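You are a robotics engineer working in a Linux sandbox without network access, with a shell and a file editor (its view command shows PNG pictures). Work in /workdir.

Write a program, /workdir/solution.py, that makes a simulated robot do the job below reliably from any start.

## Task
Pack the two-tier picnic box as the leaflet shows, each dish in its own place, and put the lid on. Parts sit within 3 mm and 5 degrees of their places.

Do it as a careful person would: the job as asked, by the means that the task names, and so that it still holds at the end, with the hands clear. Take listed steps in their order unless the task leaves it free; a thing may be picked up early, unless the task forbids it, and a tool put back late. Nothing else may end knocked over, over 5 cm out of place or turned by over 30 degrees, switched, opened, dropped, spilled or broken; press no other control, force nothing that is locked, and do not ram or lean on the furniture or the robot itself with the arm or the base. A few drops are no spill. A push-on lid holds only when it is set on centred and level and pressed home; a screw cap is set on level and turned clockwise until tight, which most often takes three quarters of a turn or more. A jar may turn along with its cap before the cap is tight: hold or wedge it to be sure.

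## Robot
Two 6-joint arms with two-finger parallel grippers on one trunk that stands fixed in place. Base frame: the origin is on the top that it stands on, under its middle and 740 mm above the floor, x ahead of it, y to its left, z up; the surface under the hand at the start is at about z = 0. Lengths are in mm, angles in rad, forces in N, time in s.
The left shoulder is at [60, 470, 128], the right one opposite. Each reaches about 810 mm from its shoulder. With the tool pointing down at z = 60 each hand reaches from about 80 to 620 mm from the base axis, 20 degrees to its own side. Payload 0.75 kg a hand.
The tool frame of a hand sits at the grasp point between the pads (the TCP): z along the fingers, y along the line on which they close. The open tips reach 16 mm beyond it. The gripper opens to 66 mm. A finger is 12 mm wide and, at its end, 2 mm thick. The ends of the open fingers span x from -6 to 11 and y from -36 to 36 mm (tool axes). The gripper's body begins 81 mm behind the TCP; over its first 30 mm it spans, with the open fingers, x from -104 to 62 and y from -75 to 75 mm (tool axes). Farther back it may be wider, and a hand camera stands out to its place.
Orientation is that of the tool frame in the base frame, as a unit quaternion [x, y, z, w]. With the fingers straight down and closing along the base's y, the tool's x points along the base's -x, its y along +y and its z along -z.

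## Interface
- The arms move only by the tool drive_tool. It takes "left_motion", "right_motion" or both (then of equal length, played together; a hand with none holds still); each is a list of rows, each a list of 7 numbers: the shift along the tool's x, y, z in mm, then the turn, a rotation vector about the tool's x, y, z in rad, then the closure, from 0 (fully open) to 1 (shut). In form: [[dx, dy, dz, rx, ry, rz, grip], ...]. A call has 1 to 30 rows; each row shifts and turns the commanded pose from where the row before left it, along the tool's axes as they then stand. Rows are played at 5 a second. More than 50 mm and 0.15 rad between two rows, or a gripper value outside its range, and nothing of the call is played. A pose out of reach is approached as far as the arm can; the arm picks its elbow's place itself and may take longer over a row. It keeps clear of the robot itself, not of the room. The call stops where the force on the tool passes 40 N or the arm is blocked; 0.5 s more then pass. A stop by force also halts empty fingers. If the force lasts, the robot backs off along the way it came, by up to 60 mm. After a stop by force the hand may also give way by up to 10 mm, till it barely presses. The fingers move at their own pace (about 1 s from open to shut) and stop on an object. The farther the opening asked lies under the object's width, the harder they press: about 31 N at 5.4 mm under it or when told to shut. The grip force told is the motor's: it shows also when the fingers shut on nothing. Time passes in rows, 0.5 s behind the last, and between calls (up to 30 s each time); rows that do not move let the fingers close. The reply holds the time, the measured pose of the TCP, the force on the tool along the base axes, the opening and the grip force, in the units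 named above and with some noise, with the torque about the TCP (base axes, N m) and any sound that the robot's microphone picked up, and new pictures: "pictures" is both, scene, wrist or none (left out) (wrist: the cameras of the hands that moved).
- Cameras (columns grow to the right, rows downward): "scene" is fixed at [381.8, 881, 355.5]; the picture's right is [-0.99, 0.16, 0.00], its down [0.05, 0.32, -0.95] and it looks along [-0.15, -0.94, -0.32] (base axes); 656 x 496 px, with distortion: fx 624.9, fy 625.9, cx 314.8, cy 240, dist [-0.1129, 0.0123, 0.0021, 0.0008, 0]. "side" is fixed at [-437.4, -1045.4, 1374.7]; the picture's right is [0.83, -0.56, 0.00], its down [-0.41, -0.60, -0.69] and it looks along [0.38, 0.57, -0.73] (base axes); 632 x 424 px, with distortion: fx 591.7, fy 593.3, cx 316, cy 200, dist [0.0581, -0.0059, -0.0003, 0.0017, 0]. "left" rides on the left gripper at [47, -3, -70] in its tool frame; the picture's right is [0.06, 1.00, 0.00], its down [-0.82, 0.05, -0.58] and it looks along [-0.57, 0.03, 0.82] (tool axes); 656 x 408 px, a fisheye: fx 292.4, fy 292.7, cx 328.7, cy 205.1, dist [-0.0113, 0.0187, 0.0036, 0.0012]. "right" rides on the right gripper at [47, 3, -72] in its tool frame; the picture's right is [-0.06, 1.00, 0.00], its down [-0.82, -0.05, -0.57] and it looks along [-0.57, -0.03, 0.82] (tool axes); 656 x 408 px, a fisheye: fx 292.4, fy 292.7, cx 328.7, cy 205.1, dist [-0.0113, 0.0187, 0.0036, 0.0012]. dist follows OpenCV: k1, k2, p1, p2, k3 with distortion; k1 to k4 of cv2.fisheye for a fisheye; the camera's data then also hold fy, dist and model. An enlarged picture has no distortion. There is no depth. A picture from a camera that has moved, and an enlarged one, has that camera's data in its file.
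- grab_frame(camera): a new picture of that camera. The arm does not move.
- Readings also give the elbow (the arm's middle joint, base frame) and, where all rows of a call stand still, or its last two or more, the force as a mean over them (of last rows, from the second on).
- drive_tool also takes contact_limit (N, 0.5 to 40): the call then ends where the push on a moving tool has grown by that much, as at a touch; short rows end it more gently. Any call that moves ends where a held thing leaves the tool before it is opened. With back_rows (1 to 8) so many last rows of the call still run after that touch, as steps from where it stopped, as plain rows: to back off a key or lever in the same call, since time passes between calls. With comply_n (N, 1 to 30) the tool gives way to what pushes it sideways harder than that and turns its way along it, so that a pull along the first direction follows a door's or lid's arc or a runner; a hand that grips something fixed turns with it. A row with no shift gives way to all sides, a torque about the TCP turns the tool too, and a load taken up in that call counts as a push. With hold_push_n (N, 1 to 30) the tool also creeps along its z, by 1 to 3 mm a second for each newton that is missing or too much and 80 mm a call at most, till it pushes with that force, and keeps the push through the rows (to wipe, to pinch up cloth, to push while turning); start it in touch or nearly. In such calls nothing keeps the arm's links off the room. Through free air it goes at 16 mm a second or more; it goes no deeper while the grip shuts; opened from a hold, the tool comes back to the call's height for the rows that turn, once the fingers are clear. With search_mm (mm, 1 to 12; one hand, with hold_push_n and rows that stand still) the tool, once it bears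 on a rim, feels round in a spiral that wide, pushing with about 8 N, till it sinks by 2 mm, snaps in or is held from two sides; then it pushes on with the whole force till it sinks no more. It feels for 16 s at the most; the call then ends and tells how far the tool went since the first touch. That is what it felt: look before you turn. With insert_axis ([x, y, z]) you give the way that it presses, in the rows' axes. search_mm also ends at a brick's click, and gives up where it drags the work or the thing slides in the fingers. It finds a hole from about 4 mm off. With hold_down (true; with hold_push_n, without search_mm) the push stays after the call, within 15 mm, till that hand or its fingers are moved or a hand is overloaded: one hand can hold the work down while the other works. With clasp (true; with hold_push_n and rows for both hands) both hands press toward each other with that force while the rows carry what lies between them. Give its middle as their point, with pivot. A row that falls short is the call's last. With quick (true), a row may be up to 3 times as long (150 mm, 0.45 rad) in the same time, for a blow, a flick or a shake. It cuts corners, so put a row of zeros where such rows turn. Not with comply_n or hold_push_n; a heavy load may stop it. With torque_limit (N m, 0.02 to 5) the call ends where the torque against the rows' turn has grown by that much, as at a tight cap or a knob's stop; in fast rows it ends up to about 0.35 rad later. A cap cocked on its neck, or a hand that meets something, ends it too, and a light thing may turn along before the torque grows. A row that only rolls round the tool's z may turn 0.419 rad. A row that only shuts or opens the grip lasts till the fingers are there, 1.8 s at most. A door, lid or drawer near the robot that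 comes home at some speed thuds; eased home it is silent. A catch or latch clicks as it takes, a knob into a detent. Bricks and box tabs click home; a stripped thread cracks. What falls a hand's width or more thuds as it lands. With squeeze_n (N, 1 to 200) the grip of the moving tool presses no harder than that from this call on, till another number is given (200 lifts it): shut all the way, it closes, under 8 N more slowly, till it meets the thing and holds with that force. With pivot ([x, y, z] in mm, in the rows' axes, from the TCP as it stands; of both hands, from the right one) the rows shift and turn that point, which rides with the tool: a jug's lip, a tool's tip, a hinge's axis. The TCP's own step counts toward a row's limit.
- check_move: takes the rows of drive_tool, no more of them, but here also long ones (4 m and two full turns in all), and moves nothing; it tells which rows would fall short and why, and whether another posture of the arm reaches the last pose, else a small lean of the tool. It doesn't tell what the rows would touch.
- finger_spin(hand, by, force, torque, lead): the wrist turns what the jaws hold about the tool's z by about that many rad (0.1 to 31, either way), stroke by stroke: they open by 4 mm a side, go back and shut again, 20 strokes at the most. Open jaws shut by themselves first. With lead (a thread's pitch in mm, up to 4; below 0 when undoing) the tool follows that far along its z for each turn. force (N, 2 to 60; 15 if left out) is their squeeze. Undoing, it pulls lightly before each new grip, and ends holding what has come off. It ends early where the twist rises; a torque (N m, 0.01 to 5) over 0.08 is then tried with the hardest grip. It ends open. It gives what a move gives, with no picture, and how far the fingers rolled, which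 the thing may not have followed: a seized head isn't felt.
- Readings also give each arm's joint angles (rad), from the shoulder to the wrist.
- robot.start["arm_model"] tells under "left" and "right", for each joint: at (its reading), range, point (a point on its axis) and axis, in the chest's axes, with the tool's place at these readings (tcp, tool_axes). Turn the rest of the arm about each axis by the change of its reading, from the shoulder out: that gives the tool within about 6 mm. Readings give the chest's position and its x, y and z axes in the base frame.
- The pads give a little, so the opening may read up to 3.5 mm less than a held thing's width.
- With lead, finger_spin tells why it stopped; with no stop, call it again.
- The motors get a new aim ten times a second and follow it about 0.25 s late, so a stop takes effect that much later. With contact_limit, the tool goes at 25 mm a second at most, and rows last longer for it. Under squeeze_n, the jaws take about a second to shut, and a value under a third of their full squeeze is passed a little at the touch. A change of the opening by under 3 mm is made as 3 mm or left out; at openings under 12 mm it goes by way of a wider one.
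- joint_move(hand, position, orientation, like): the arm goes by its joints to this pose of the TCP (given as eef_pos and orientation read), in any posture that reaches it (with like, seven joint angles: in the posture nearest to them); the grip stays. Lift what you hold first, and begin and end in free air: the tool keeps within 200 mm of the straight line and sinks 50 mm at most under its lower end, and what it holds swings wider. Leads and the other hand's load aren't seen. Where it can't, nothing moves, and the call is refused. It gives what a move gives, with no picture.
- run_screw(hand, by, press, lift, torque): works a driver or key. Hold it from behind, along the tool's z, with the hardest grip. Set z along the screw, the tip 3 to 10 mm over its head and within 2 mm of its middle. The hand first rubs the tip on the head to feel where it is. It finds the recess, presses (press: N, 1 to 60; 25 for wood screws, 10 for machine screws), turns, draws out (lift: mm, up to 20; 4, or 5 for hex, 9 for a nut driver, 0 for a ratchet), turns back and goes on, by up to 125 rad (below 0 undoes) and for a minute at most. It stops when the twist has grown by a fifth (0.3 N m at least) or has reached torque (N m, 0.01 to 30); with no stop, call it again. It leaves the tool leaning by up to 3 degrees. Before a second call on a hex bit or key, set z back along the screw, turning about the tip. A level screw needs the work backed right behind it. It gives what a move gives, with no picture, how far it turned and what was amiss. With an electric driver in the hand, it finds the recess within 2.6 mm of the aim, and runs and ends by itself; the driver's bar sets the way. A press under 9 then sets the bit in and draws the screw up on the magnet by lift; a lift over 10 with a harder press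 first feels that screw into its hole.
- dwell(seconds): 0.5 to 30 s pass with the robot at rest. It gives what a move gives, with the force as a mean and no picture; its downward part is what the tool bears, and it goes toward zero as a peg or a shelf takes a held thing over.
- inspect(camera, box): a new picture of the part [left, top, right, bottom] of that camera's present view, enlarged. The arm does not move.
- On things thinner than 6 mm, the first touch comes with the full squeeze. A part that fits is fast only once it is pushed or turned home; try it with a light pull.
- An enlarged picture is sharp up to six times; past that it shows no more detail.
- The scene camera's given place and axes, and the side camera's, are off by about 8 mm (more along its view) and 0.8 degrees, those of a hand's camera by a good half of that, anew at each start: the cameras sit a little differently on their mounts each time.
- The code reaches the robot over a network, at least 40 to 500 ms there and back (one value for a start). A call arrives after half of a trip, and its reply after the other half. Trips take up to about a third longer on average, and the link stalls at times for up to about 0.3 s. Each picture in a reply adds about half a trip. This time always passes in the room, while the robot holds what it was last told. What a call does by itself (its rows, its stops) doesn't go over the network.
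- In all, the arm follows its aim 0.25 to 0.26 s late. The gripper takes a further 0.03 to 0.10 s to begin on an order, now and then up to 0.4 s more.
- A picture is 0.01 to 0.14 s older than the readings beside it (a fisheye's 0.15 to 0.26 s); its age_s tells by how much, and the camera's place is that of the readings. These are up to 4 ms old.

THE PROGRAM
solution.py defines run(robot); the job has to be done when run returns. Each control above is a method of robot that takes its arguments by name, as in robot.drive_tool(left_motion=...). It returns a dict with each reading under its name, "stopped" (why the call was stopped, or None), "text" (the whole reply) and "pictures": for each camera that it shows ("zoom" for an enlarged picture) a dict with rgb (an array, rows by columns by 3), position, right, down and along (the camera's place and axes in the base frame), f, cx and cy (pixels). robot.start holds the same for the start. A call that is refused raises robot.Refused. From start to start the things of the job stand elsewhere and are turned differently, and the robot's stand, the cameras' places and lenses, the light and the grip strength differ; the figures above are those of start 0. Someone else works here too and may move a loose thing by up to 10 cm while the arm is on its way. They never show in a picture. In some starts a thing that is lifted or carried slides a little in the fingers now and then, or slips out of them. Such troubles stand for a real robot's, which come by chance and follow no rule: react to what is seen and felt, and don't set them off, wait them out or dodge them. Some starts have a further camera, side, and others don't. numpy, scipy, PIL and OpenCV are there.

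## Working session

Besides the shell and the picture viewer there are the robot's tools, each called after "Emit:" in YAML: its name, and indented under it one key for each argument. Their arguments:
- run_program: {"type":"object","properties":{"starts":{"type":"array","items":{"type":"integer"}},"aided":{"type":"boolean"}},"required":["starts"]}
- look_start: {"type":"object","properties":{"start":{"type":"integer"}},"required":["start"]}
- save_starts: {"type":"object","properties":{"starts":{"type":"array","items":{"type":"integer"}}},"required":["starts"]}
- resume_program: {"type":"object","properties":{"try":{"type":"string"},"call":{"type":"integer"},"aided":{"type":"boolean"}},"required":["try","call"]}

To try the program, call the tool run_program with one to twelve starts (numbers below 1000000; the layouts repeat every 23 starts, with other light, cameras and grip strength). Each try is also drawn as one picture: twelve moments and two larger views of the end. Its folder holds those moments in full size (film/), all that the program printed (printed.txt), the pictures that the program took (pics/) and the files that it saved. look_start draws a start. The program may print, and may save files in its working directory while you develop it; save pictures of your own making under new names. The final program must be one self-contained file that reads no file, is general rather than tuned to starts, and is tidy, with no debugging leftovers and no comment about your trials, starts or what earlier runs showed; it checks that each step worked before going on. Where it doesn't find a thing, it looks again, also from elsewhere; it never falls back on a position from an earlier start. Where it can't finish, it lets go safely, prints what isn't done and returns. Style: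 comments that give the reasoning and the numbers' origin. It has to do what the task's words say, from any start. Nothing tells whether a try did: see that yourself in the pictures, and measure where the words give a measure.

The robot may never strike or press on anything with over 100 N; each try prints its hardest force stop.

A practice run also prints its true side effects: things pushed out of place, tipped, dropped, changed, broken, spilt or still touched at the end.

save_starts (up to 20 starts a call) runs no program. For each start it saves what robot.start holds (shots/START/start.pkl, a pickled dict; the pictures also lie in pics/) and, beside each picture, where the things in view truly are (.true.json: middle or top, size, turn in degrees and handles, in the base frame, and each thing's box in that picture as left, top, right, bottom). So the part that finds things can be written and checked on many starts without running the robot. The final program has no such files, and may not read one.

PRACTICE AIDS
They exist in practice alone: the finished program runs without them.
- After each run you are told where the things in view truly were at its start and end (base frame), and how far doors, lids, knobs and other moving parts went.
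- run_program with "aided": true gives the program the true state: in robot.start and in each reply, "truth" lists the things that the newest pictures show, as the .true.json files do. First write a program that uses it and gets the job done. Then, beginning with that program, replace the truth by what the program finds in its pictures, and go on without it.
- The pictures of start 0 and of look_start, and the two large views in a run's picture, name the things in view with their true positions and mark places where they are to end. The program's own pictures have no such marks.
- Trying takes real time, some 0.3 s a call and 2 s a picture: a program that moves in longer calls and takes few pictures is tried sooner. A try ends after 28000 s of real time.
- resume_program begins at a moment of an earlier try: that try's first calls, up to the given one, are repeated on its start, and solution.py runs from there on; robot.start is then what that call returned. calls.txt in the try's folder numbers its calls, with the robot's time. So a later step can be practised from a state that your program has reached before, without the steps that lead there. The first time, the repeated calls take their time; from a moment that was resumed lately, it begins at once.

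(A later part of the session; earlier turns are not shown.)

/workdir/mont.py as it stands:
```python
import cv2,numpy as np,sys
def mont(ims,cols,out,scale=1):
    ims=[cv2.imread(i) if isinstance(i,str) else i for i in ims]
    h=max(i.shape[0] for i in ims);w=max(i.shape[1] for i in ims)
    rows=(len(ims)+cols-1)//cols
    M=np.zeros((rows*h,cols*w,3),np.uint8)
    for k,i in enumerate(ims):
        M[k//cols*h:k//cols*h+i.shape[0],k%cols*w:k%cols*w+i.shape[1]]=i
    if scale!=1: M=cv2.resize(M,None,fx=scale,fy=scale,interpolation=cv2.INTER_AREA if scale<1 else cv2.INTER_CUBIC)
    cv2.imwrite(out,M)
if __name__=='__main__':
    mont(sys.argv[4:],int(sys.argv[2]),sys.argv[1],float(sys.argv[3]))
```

Emit:
run_program:
  starts: [2]
  aided: true

```text
start 2: the program ran to its end; ended at 3 s after 12 calls; force stops 0; side effects: none; picture: runs/003_start2/film.png
truly, at the start (base frame, mm): red tier middle [380.0, -249.0, 29.0], turned -79.0 degrees; black lid middle [148.0, 251.0, 21.0], turned -102.0 degrees; long gold divider middle [136.0, 12.0, 25.0], turned -115.0 degrees; short gold divider middle [172.0, -5.0, 25.0], turned -115.0 degrees; green divider middle [100.0, 29.0, 25.0], turned -115.0 degrees; black bean cup middle [208.0, -119.0, 17.0], turned 97.0 degrees; green bean cup middle [225.0, -323.0, 17.0], turned 94.0 degrees; potato salad cup middle [126.0, -198.0, 17.0], turned 102.0 degrees; carrot salad cup middle [78.0, -321.0, 17.0], turned 73.0 degrees; rice barrel middle [353.0, 231.0, 19.0], turned -86.0 degrees; rice barrel middle [353.0, 306.0, 19.0], turned -93.0 degrees; rice barrel middle [353.0, 381.0, 19.0], turned -88.0 degrees; sushi roll middle [432.0, 210.0, 18.0], turned 90.0 degrees; sushi roll middle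 [432.0, 274.0, 18.0], turned 160.0 degrees; sushi roll middle [432.0, 338.0, 18.0], turned -130.0 degrees; sushi roll middle [432.0, 402.0, 18.0], turned -60.0 degrees
truly, at the end (base frame, mm): red tier middle [380.0, -249.0, 29.0], turned -79.0 degrees; black lid middle [148.0, 251.0, 21.0], turned -102.0 degrees; long gold divider middle [136.0, 12.0, 25.0], turned -115.0 degrees; short gold divider middle [172.0, -5.0, 25.0], turned -115.0 degrees; green divider middle [100.0, 29.0, 25.0], turned -115.0 degrees; black bean cup middle [208.0, -119.0, 17.0], turned 97.0 degrees; green bean cup middle [225.0, -323.0, 17.0], turned 94.0 degrees; potato salad cup middle [126.0, -198.0, 17.0], turned 102.0 degrees; carrot salad cup middle [78.0, -321.0, 17.0], turned 73.0 degrees; rice barrel middle [353.0, 231.0, 19.0], turned -86.0 degrees; rice barrel middle [353.0, 306.0, 19.0], turned -93.0 degrees; rice barrel middle [353.0, 381.0, 19.0], turned -88.0 degrees; sushi roll middle [432.0, 210.0, 18.0], turned 90.0 degrees; sushi roll middle [432.0, 274.0, 18.0], turned 160.0 degrees; sushi roll middle [432.0, 338.0, 18.0], turned -130.0 degrees; sushi roll middle [432.0, 402.0, 18.0], turned -60.0 degrees
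36.0, 36.0, 28.0], 'yaw': 90.0, 'tilt': 0, 'foot_top_z': [4.0, 32.0]}, {'name': 'sushi roll', 'centre': [432.0, 274.0, 18.0], 'size': [36.0, 36.0, 28.0], 'yaw': 160.0, 'tilt': 0, 'foot_top_z': [4.0, 32.0]}, {'name': 'sushi roll', 'centre': [432.0, 338.0, 18.0], 'size': [36.0, 36.0, 28.0], 'yaw': -130.0, 'tilt': 0, 'foot_top_z': [4.0, 32.0]}, {'name': 'sushi roll', 'centre': [432.0, 402.0, 18.0], 'size': [36.0, 36.0, 28.0], 'yaw': -60.0, 'tilt': 0, 'foot_top_z': [4.0, 32.0]}]
['Refused', 'start']
time: 2.2
left_eef_pos: [204.0, 413.4, 302.2]
left_orientation: [0.001, 1.0, -0.001, -0.001]
left_wrist_force: [1.9, -1.8, 1.9]
left_moment: [-0.04, -0.12, 0.01]
left_gripper_width: 65.9
left_gripper_force: 0.0
left_joint angles: [0.372, -0.63, 0.0, 1.874, 0.003, 1.901, 0.37]
left_elbow: [-60.0, 517.1, 405.1]
right_eef_pos: [122.0, -268.0, 345.1]
right_orientation: [0.0, 1.0, -0.001, 0.002]
right_wrist_force: [1.4, 2.4, 2.9]
right_moment: [0.1, -0.03, 0.03]
right_gripper_width: 65.9
right_gripper_force: 0.1
right_joint angles: [1.276, -0.41, 0.0, 1.576, -0.003, 1.974, 1.274]
right_elbow: [41.1, -532.0, 426.9]
left joints allow a turn about the tool's z of: [3.316, -2.618]
right joints allow a turn about the tool's z of: [1.745, -4.189]
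chest position: [-0.2, -0.0, 128.1]
chest axes: [[1.0, 0.0, 0.0], [0.0, 1.0, 0.0], [0.0, 0.0, 1.0]]
dict_keys(['stopped', 'text', 'time', 'left_eef_pos', 'left_orientation', 'left_wrist_force', 'left_moment', 'left_gripper_width', 'left_gripper_force', 'left_joint angles', 'left_elbow', 'right_eef_pos', 'right_orientation', 'right_wrist_force', 'right_moment', 'right_gripper_width', 'right_gripper_force', 'right_joint angles', 'right_elbow', "left joints allow a turn about the tool's z of", "right joints allow a turn about the tool's z of", 'chest position', 'chest axes', 'truth', 'pictures']) dict_keys(['scene', 'right', 'left'])
taken
2.27 times; it has an f, cx and cy of its own {'position': array([ -20. ,   20.1, 1098.8]), 'right': array([-0.0295, -0.9996,  0.    ]), 'down': array([-0.9569,  0.0283, -0.289 ]), 'along': array([ 0.2889, -0.0085, -0.9573]), 'f': 1341.0, 'cx': 307.4, 'cy': 507.5, 'age_s': 0.031, 'rgb': (421, 632, 3)}
1.96 times; it has an f, cx and cy of its own {'position': array([157. , 412.7, 374.4]), 'right': array([-6.080e-02,  9.982e-01, -7.000e-04]), 'down': array([0.8182, 0.0502, 0.5727]), 'along': array([ 0.5717,  0.0343, -0.8198]), 'f': 572.6, 'cx': 329.9, 'cy': 595.6, 'age_s': 0.193, 'rgb': (656, 656, 3)}
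```

```bash
cd /workdir; ls -R runs/003_start2; cat runs/003_start2/calls.txt
```

```text
runs/003_start2:
calls.txt
film
film.png
pics
printed.txt
solution.py

runs/003_start2/film:
00_0s.png
01_0s.png
02_0s.png
03_2s.png
04_2s.png
05_2s.png
06_2s.png
07_2s.png
08_2s.png
09_3s.png
10_3s.png
11_3s.png

runs/003_start2/pics:
000_left.json
000_left.png
000_right.json
000_right.png
000_scene.json
000_scene.png
000_side.json
000_side.png
001_left.json
001_left.png
001_right.json
001_right.png
001_scene.json
001_scene.png
002_side.json
002_side.png
003_zoom.json
003_zoom.png
004_zoom.json
004_zoom.png
005_zoom.json
005_zoom.png
006_zoom.json
006_zoom.png
007_zoom.json
007_zoom.png
008_zoom.json
008_zoom.png
009_zoom.json
009_zoom.png
010_zoom.json
010_zoom.png
011_zoom.json
011_zoom.png
012_zoom.json
012_zoom.png
1 2.2 s drive_tool
2 2.3 s grab_frame
3 2.4 s inspect
4 2.5 s inspect
5 2.6 s inspect
6 2.7 s inspect
7 2.8 s inspect
8 2.9 s inspect
9 2.9 s inspect
10 3.0 s inspect
11 3.1 s inspect
12 3.2 s inspect
```

View /workdir/runs/003_start2/film.png

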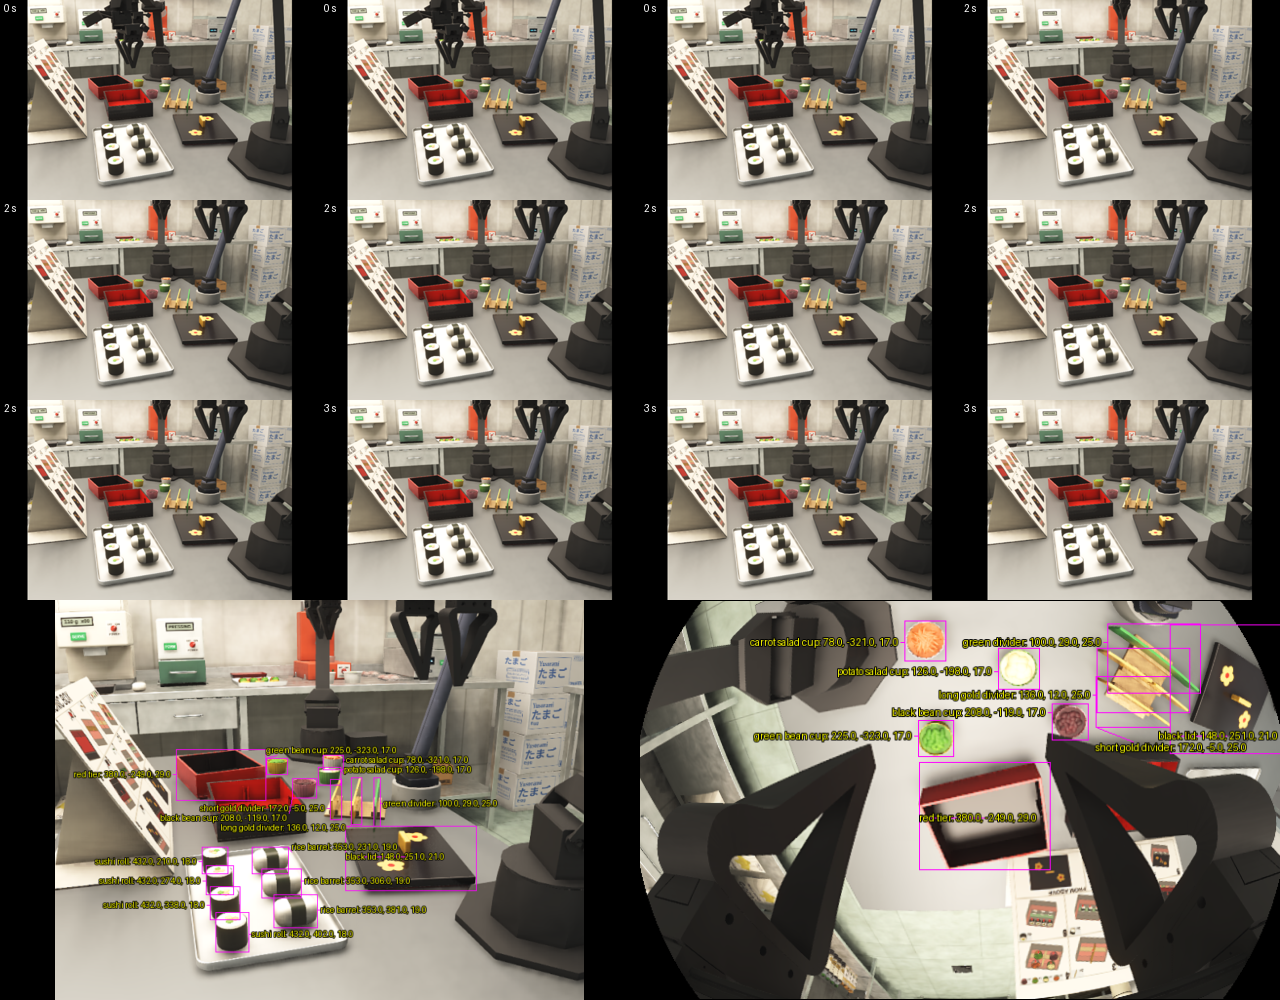

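```bash
cd /workdir; P=runs/003_start2/pics; python3 mont.py v/a.png 3 1 $P/00[3-9]_zoom.png $P/01[01]_zoom.png
```

```text
(no output)
```

View /workdir/v/a.png

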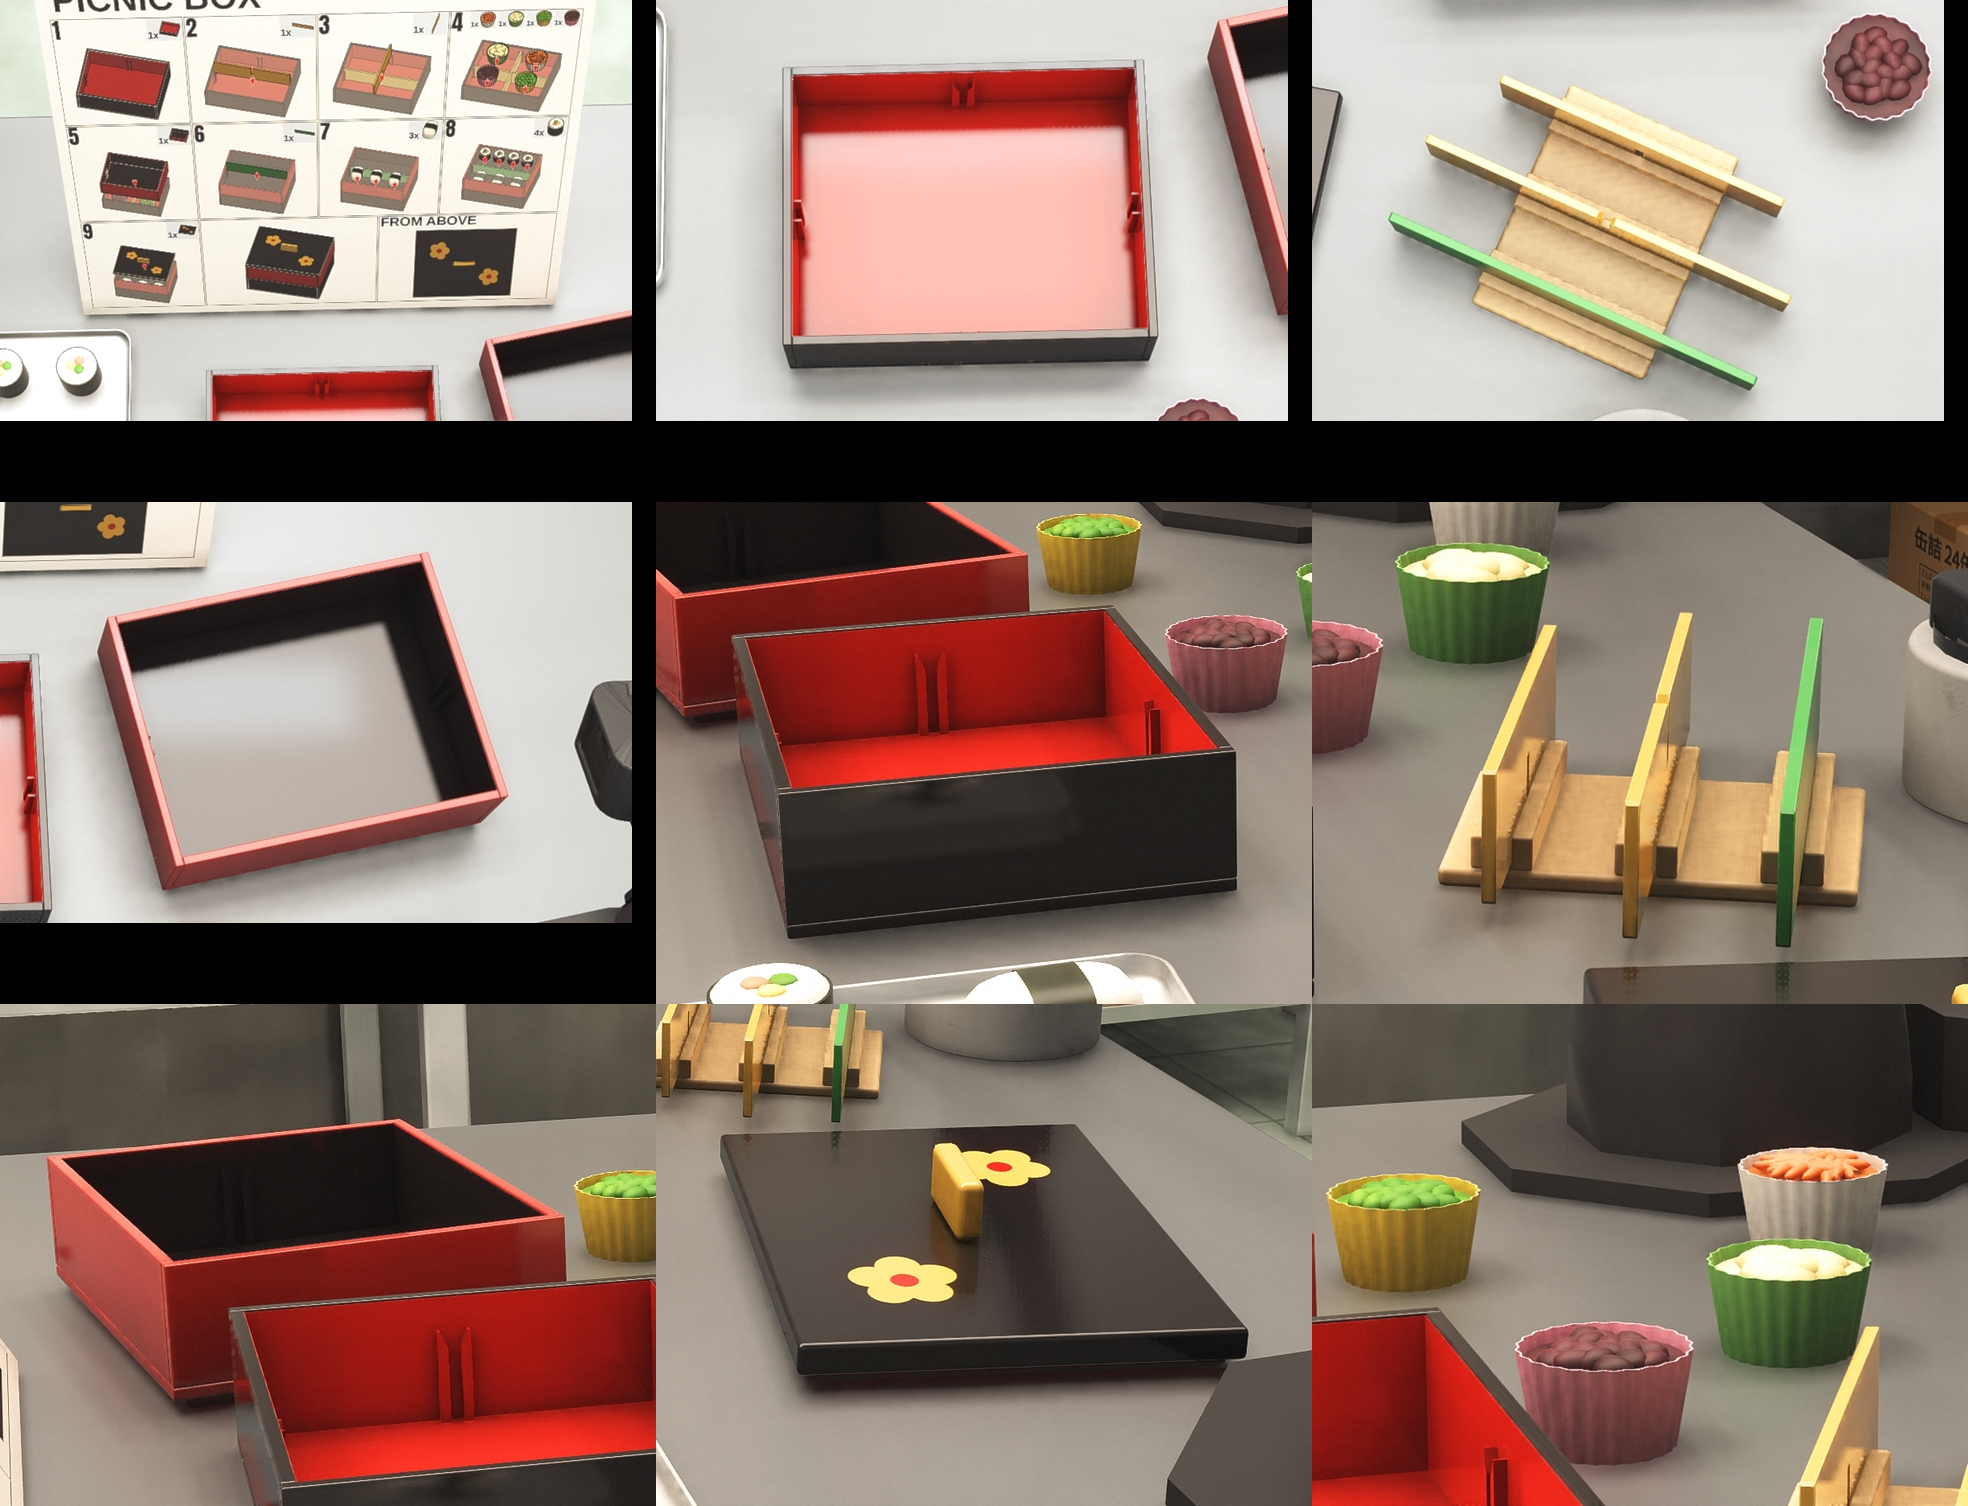

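```bash
cd /workdir; cat > solution.py <<'E'
import numpy as np, pickle
from scipy.spatial.transform import Rotation as Rot
def proj(p,P):
    d=np.array(P,float)-p['position']
    return np.array([p['cx']+p['f']*(d@p['right'])/(d@p['along']),p['cy']+p['f']*(d@p['down'])/(d@p['along'])])
def run(robot):
    s=robot.start
    r=robot.drive_tool(left_motion=[[20,25,-10,0,0,0,0]]*8, right_motion=[[20,-25,-10,0,0,0,0]]*8, pictures='both')
    r=robot.grab_frame(camera='side')
    for b in [[200,0,290,55],[270,0,360,55],[345,0,435,55],[375,0,430,42],[200,35,290,85],[270,35,360,85],[320,35,380,80],[370,35,430,80],[200,70,290,120],[270,70,360,120],[345,70,435,120]]:
        r=robot.inspect(camera='side',box=b)
E
```

```text
(no output)
```

Emit:
run_program:
  starts: [2]

```text
start 2: the program ran to its end; ended at 3 s after 13 calls; force stops 0; side effects: none; picture: runs/004_start2/film.png
truly, at the start (base frame, mm): red tier middle [380.0, -249.0, 29.0], turned -79.0 degrees; black lid middle [148.0, 251.0, 21.0], turned -102.0 degrees; long gold divider middle [136.0, 12.0, 25.0], turned -115.0 degrees; short gold divider middle [172.0, -5.0, 25.0], turned -115.0 degrees; green divider middle [100.0, 29.0, 25.0], turned -115.0 degrees; black bean cup middle [208.0, -119.0, 17.0], turned 97.0 degrees; green bean cup middle [225.0, -323.0, 17.0], turned 94.0 degrees; potato salad cup middle [126.0, -198.0, 17.0], turned 102.0 degrees; carrot salad cup middle [78.0, -321.0, 17.0], turned 73.0 degrees; rice barrel middle [353.0, 231.0, 19.0], turned -86.0 degrees; rice barrel middle [353.0, 306.0, 19.0], turned -93.0 degrees; rice barrel middle [353.0, 381.0, 19.0], turned -88.0 degrees; sushi roll middle [432.0, 210.0, 18.0], turned 90.0 degrees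; sushi roll middle [432.0, 274.0, 18.0], turned 160.0 degrees; sushi roll middle [432.0, 338.0, 18.0], turned -130.0 degrees; sushi roll middle [432.0, 402.0, 18.0], turned -60.0 degrees
truly, at the end (base frame, mm): red tier middle [380.0, -249.0, 29.0], turned -79.0 degrees; black lid middle [148.0, 251.0, 21.0], turned -102.0 degrees; long gold divider middle [136.0, 12.0, 25.0], turned -115.0 degrees; short gold divider middle [172.0, -5.0, 25.0], turned -115.0 degrees; green divider middle [100.0, 29.0, 25.0], turned -115.0 degrees; black bean cup middle [208.0, -119.0, 17.0], turned 97.0 degrees; green bean cup middle [225.0, -323.0, 17.0], turned 94.0 degrees; potato salad cup middle [126.0, -198.0, 17.0], turned 102.0 degrees; carrot salad cup middle [78.0, -321.0, 17.0], turned 73.0 degrees; rice barrel middle [353.0, 231.0, 19.0], turned -86.0 degrees; rice barrel middle [353.0, 306.0, 19.0], turned -93.0 degrees; rice barrel middle [353.0, 381.0, 19.0], turned -88.0 degrees; sushi roll middle [432.0, 210.0, 18.0], turned 90.0 degrees; sushi roll middle [432.0, 274.0, 18.0], turned 160.0 degrees; sushi roll middle [432.0, 338.0, 18.0], turned -130.0 degrees; sushi roll middle [432.0, 402.0, 18.0], turned -60.0 degrees
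```

Emit:
look_start:
  start: 5

```text
time: 0.0
left_eef_pos: [300.8, 188.3, 262.0]
left_orientation: [-0.001, 1.0, 0.004, -0.003]
left_wrist_force: [1.1, -0.4, -0.4]
left_moment: [-0.01, 0.0, 0.0]
left_gripper_width: 66.1
left_gripper_force: 0.0
left_joint angles: [0.864, 0.054, 0.0, 1.391, 0.0, 1.707, 0.864]
left_elbow: [108.9, 413.1, 424.0]
right_eef_pos: [275.5, -93.4, 276.4]
right_orientation: [-0.001, 1.0, -0.006, -0.003]
right_wrist_force: [-0.3, 0.3, -0.7]
right_moment: [0.01, 0.0, -0.03]
right_gripper_width: 66.1
right_gripper_force: 0.1
right_joint angles: [1.052, 0.305, 0.0, 0.995, 0.0, 1.854, 1.049]
right_elbow: [133.0, -342.0, 395.9]
chest position: [0.1, -0.0, 127.9]
chest axes: [[1.0, 0.0004, 0.0], [-0.0004, 1.0, 0.0], [0.0, 0.0, 1.0]]
pictures: runs/005_start5/pics/000_scene.png, runs/005_start5/pics/000_right.png, runs/005_start5/pics/000_left.png, runs/005_start5/pics/000_side.png
```

```bash
cd /workdir; P=runs/004_start2/pics; python3 mont.py v/a.png 3 1 $P/0*_zoom.png; python3 mont.py v/b.png 2 1 runs/005_start5/pics/*.png
```

```text
(no output)
```

View /workdir/v/a.png

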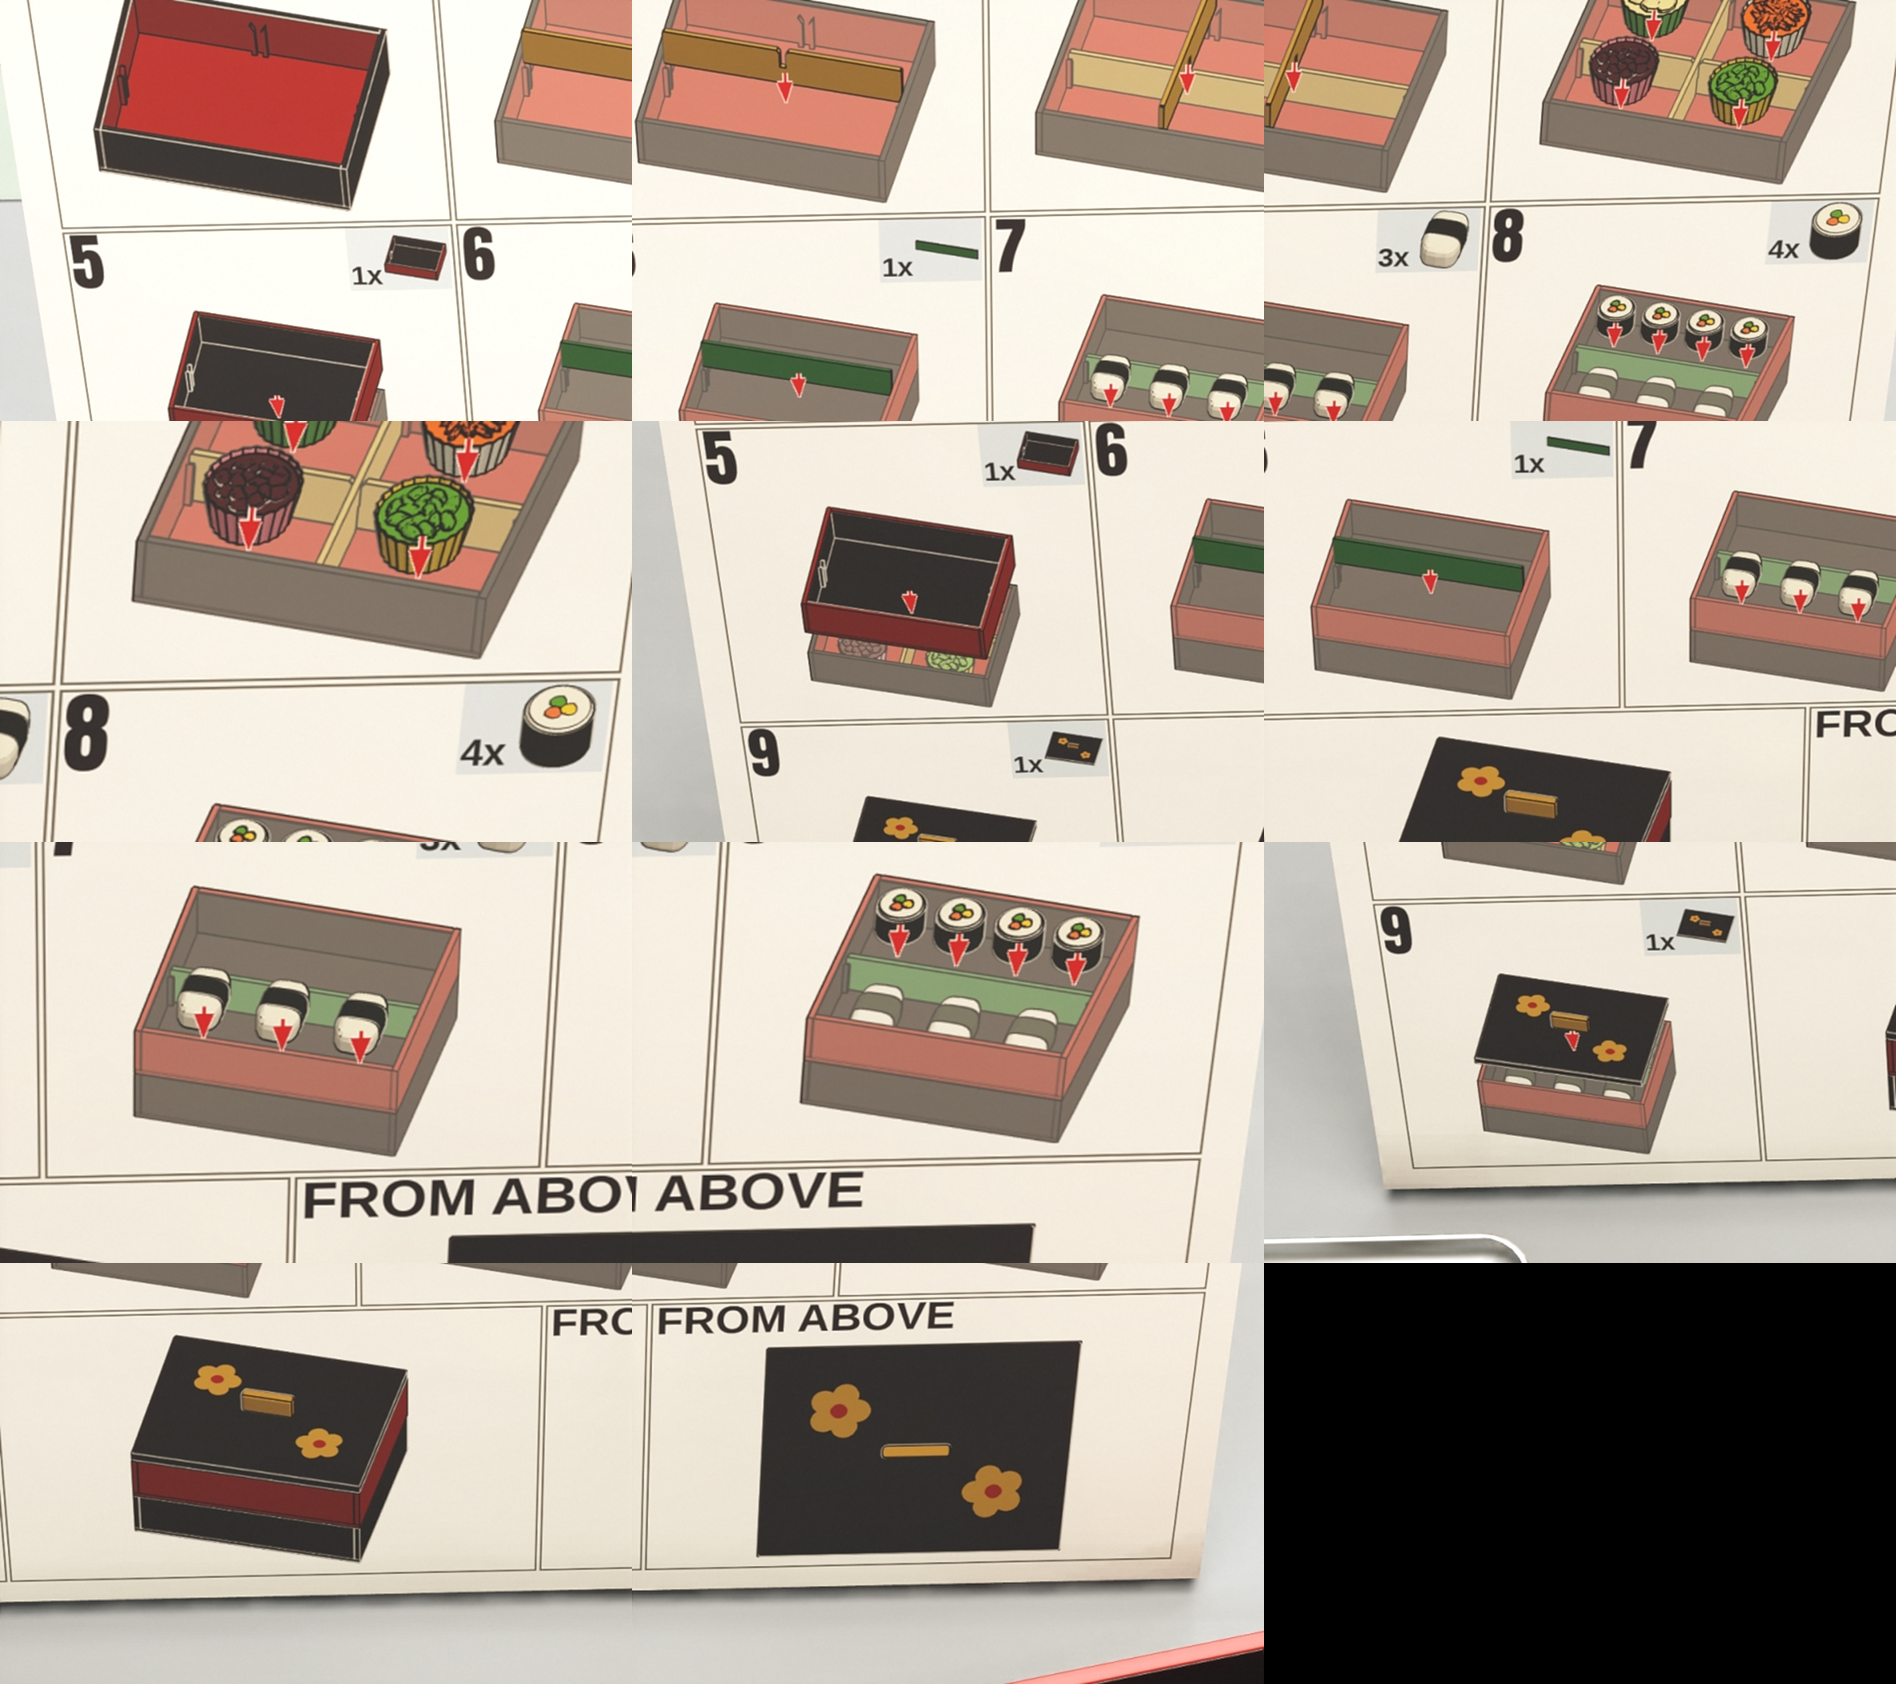

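View /workdir/v/b.png

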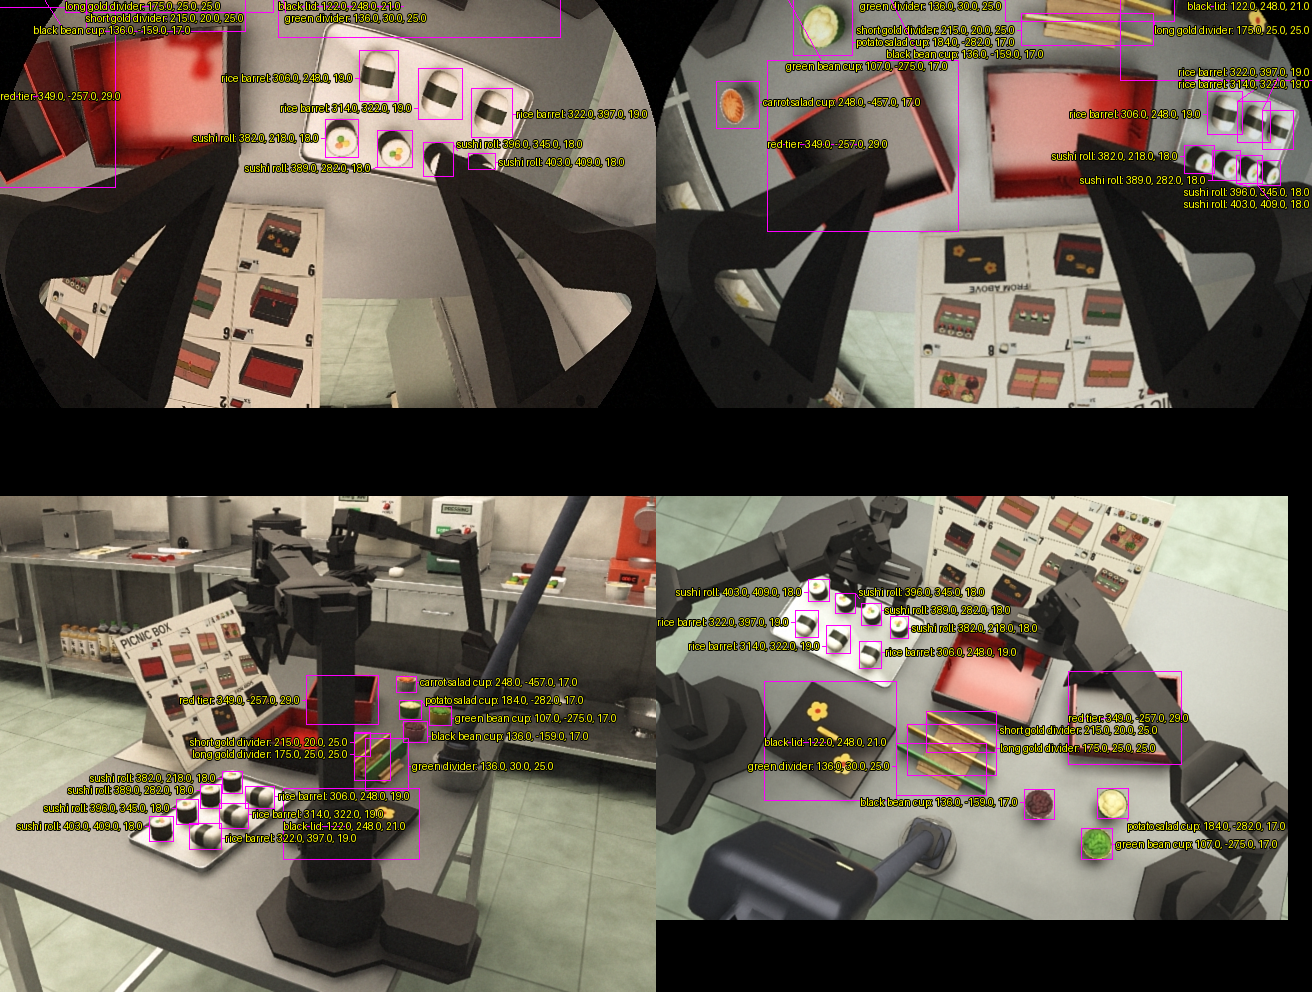

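```bash
cd /workdir; cat > solution.py <<'E'
import numpy as np, pickle, os, sys
from scipy.spatial.transform import Rotation as Rot
def pose(r,h):
    return np.array(r[h+'_eef_pos']),Rot.from_quat(r[h+'_orientation'])
def show(tag,r,h):
    p,R=pose(r,h)
    e=(R*Rot.from_quat([0,1,0,0]).inv()).as_rotvec(degrees=True)
    print(tag,r['time'],p,e.round(2),r[h+'_wrist_force'],r[h+'_gripper_width'],r['stopped'])
def run(robot):
    print(os.getcwd(),os.listdir('.'))
    r=robot.start;h='right'
    show('start',r,h)
    for i in range(3):
        r=robot.drive_tool(right_motion=[[0]*7]);show('zero',r,h)
    for i in range(3):
        r=robot.drive_tool(right_motion=[[0,-25,0,0,0,0,0]]*2);show('y-50',r,h)
        r=robot.dwell(seconds=1);show('dwell',r,h)
        r=robot.drive_tool(right_motion=[[0,25,0,0,0,0,0]]*2);show('y+50',r,h)
        r=robot.drive_tool(right_motion=[[0]*7]);show('zero',r,h)
    for i in range(2):
        r=robot.drive_tool(right_motion=[[0,0,25,0,0,0,0]]*2);show('down50',r,h)
        r=robot.drive_tool(right_motion=[[0]*7]);show('zero',r,h)
        r=robot.drive_tool(right_motion=[[0,0,-25,0,0,0,0]]*2);show('up50',r,h)
        r=robot.drive_tool(right_motion=[[0]*7]);show('zero',r,h)
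    for d in [1,-1]:
      for i in range(8):
        r=robot.drive_tool(right_motion=[[d,0,0,0,0,0,0]]);show('x%d'%-d,r,h)
    for d in [1,-1]:
      for i in range(8):
        r=robot.drive_tool(right_motion=[[0,0,d,0,0,0,0]]);show('z%d'%-d,r,h)
    for d in [1,-1]:
      for i in range(6):
        r=robot.drive_tool(right_motion=[[0,0,0,0,0,d*.01,0]]);show('rz%d'%-d,r,h)
    print(robot.check_move(right_motion=[[0,0,100,0,0,1.57,0]]))
E
```

```text
(no output)
```

Emit:
run_program:
  starts: [2]

```text
start 2: the program ran to its end; ended at 56 s after 68 calls; force stops 0; side effects: none; picture: runs/006_start2/film.png
truly, at the start (base frame, mm): red tier middle [380.0, -249.0, 29.0], turned -79.0 degrees; black lid middle [148.0, 251.0, 21.0], turned -102.0 degrees; long gold divider middle [136.0, 12.0, 25.0], turned -115.0 degrees; short gold divider middle [172.0, -5.0, 25.0], turned -115.0 degrees; green divider middle [100.0, 29.0, 25.0], turned -115.0 degrees; black bean cup middle [208.0, -119.0, 17.0], turned 97.0 degrees; green bean cup middle [225.0, -323.0, 17.0], turned 94.0 degrees; potato salad cup middle [126.0, -198.0, 17.0], turned 102.0 degrees; carrot salad cup middle [78.0, -321.0, 17.0], turned 73.0 degrees; rice barrel middle [353.0, 231.0, 19.0], turned -86.0 degrees; rice barrel middle [353.0, 306.0, 19.0], turned -93.0 degrees; rice barrel middle [353.0, 381.0, 19.0], turned -88.0 degrees; sushi roll middle [432.0, 210.0, 18.0], turned 90.0 degrees; sushi roll middle [432.0, 274.0, 18.0], turned 160.0 degrees; sushi roll middle [432.0, 338.0, 18.0], turned -130.0 degrees; sushi roll middle [432.0, 402.0, 18.0], turned -60.0 degrees
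truly, at the end (base frame, mm): red tier middle [380.0, -249.0, 29.0], turned -79.0 degrees; black lid middle [148.0, 251.0, 21.0], turned -102.0 degrees; long gold divider middle [136.0, 12.0, 25.0], turned -115.0 degrees; short gold divider middle [172.0, -5.0, 25.0], turned -115.0 degrees; green divider middle [100.0, 29.0, 25.0], turned -115.0 degrees; black bean cup middle [208.0, -119.0, 17.0], turned 97.0 degrees; green bean cup middle [225.0, -323.0, 17.0], turned 94.0 degrees; potato salad cup middle [126.0, -198.0, 17.0], turned 102.0 degrees; carrot salad cup middle [78.0, -321.0, 17.0], turned 73.0 degrees; rice barrel middle [353.0, 231.0, 19.0], turned -86.0 degrees; rice barrel middle [353.0, 306.0, 19.0], turned -93.0 degrees; rice barrel middle [353.0, 381.0, 19.0], turned -88.0 degrees; sushi roll middle [432.0, 210.0, 18.0], turned 90.0 degrees; sushi roll middle [432.0, 274.0, 18.0], turned 160.0 degrees; sushi roll middle [432.0, 338.0, 18.0], turned -130.0 degrees; sushi roll middle [432.0, 402.0, 18.0], turned -60.0 degrees
-2.5, -2.2] 65.9 None
x1 32.9 [278.1 -71.7 264.4] [-0.34  0.    0.  ] [-3.2, -4.9, -5.0] 65.9 None
x1 33.7 [278.6 -71.8 265.2] [-0.23 -0.11  0.  ] [-3.1, -5.5, -4.6] 65.9 None
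x1 34.4 [278.8 -71.9 265.6] [-0.23 -0.11  0.  ] [-2.3, -5.2, -5.2] 65.9 None
z-1 35.2 [279.2 -71.8 265.6] [-0.11 -0.11  0.  ] [-0.4, 0.3, 1.7] 65.9 None
z-1 36.0 [279.3 -71.7 265.6] [-0.11 -0.11  0.  ] [-0.8, -1.2, 0.1] 65.9 None
z-1 36.7 [279.4 -71.4 265. ] [ 0.   -0.23  0.  ] [0.9, 0.7, 3.2] 65.9 None
z-1 37.5 [279.9 -71.4 264.8] [ 0.   -0.23  0.  ] [-0.3, 1.1, 2.1] 65.9 None
z-1 38.3 [280.3 -71.1 263.7] [ 0.   -0.23  0.  ] [-0.1, 1.2, 2.3] 65.9 None
z-1 39.1 [280.4 -70.9 260.6] [-0.23 -0.11  0.  ] [1.3, 2.1, 2.4] 65.9 None
z-1 39.9 [280.6 -70.6 260.5] [-0.11 -0.23  0.  ] [0.2, 2.0, 2.3] 65.9 None
z-1 40.6 [280.3 -70.7 258. ] [-0.23 -0.11  0.  ] [1.2, 2.3, 2.1] 65.9 None
z1 41.4 [280.3 -70.7 258. ] [-0.23 -0.11  0.  ] [-1.2, -2.6, -1.5] 65.9 None
z1 42.1 [280.1 -71.  258. ] [-0.34  0.    0.  ] [-2.4, -4.2, -2.3] 65.9 None
z1 42.9 [280.1 -71.3 258.9] [-0.34  0.    0.  ] [-2.8, -6.0, -4.0] 65.9 None
z1 43.7 [279.9 -71.8 260.1] [-0.34  0.    0.  ] [-2.6, -5.0, -3.1] 65.9 None
z1 44.5 [279.8 -71.8 260.2] [-0.34  0.    0.  ] [-0.7, -1.7, -1.0] 65.9 None
z1 45.2 [279.7 -72.  260.5] [-0.34  0.    0.  ] [-2.3, -3.7, -3.9] 65.9 None
z1 46.2 [279.6 -72.2 263.1] [-0.34  0.    0.  ] [-2.0, -5.2, -4.2] 65.9 None
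z1 46.9 [279.6 -72.3 263.8] [-0.34  0.    0.  ] [-3.5, -5.4, -4.4] 65.9 None
rz-1 47.7 [279.8 -72.2 265.6] [-0.11  0.   -0.11] [-3.5, -5.5, -3.5] 65.9 None
rz-1 48.5 [279.9 -72.3 266. ] [-0.23  0.11 -0.8 ] [-3.1, -4.8, -4.2] 65.9 None
rz-1 49.2 [280.2 -72.2 266. ] [-0.23  0.11 -1.49] [-1.0, -0.1, 0.7] 65.9 None
rz-1 50.0 [281.  -71.9 266. ] [-0.11 -0.11 -1.83] [1.0, 1.4, 2.9] 65.9 None
rz-1 50.8 [280.8 -72.1 266. ] [-0.23 -0.11 -2.64] [-1.7, -2.8, -1.3] 65.9 None
rz-1 51.5 [280.6 -72.1 264.4] [-0.23  0.   -3.32] [0.6, 2.4, 2.4] 65.9 None
rz1 52.3 [280.3 -71.9 264.4] [-0.23  0.11 -2.86] [-1.1, -0.9, 0.5] 65.9 None
rz1 53.0 [280.8 -72.1 264.4] [-0.34  0.   -2.75] [0.5, 1.2, 2.2] 65.9 None
rz1 53.8 [280.5 -72.  264.4] [-0.23  0.11 -1.72] [-0.9, -1.1, 0.4] 65.9 None
rz1 54.6 [281.  -72.3 264.4] [-0.34 -0.11 -1.49] [-1.5, -3.5, -1.1] 65.9 None
rz1 55.4 [280.8 -72.1 264.4] [-0.23  0.   -0.57] [-2.4, -4.1, -3.5] 65.9 None
rz1 56.1 [280.7 -71.8 265.5] [-0.23  0.11 -0.23] [-2.6, -5.6, -4.1] 65.9 None
{'stopped': None, 'text': 'every row is in reach', 'every row is in reach': '', 'pictures': {}}
```

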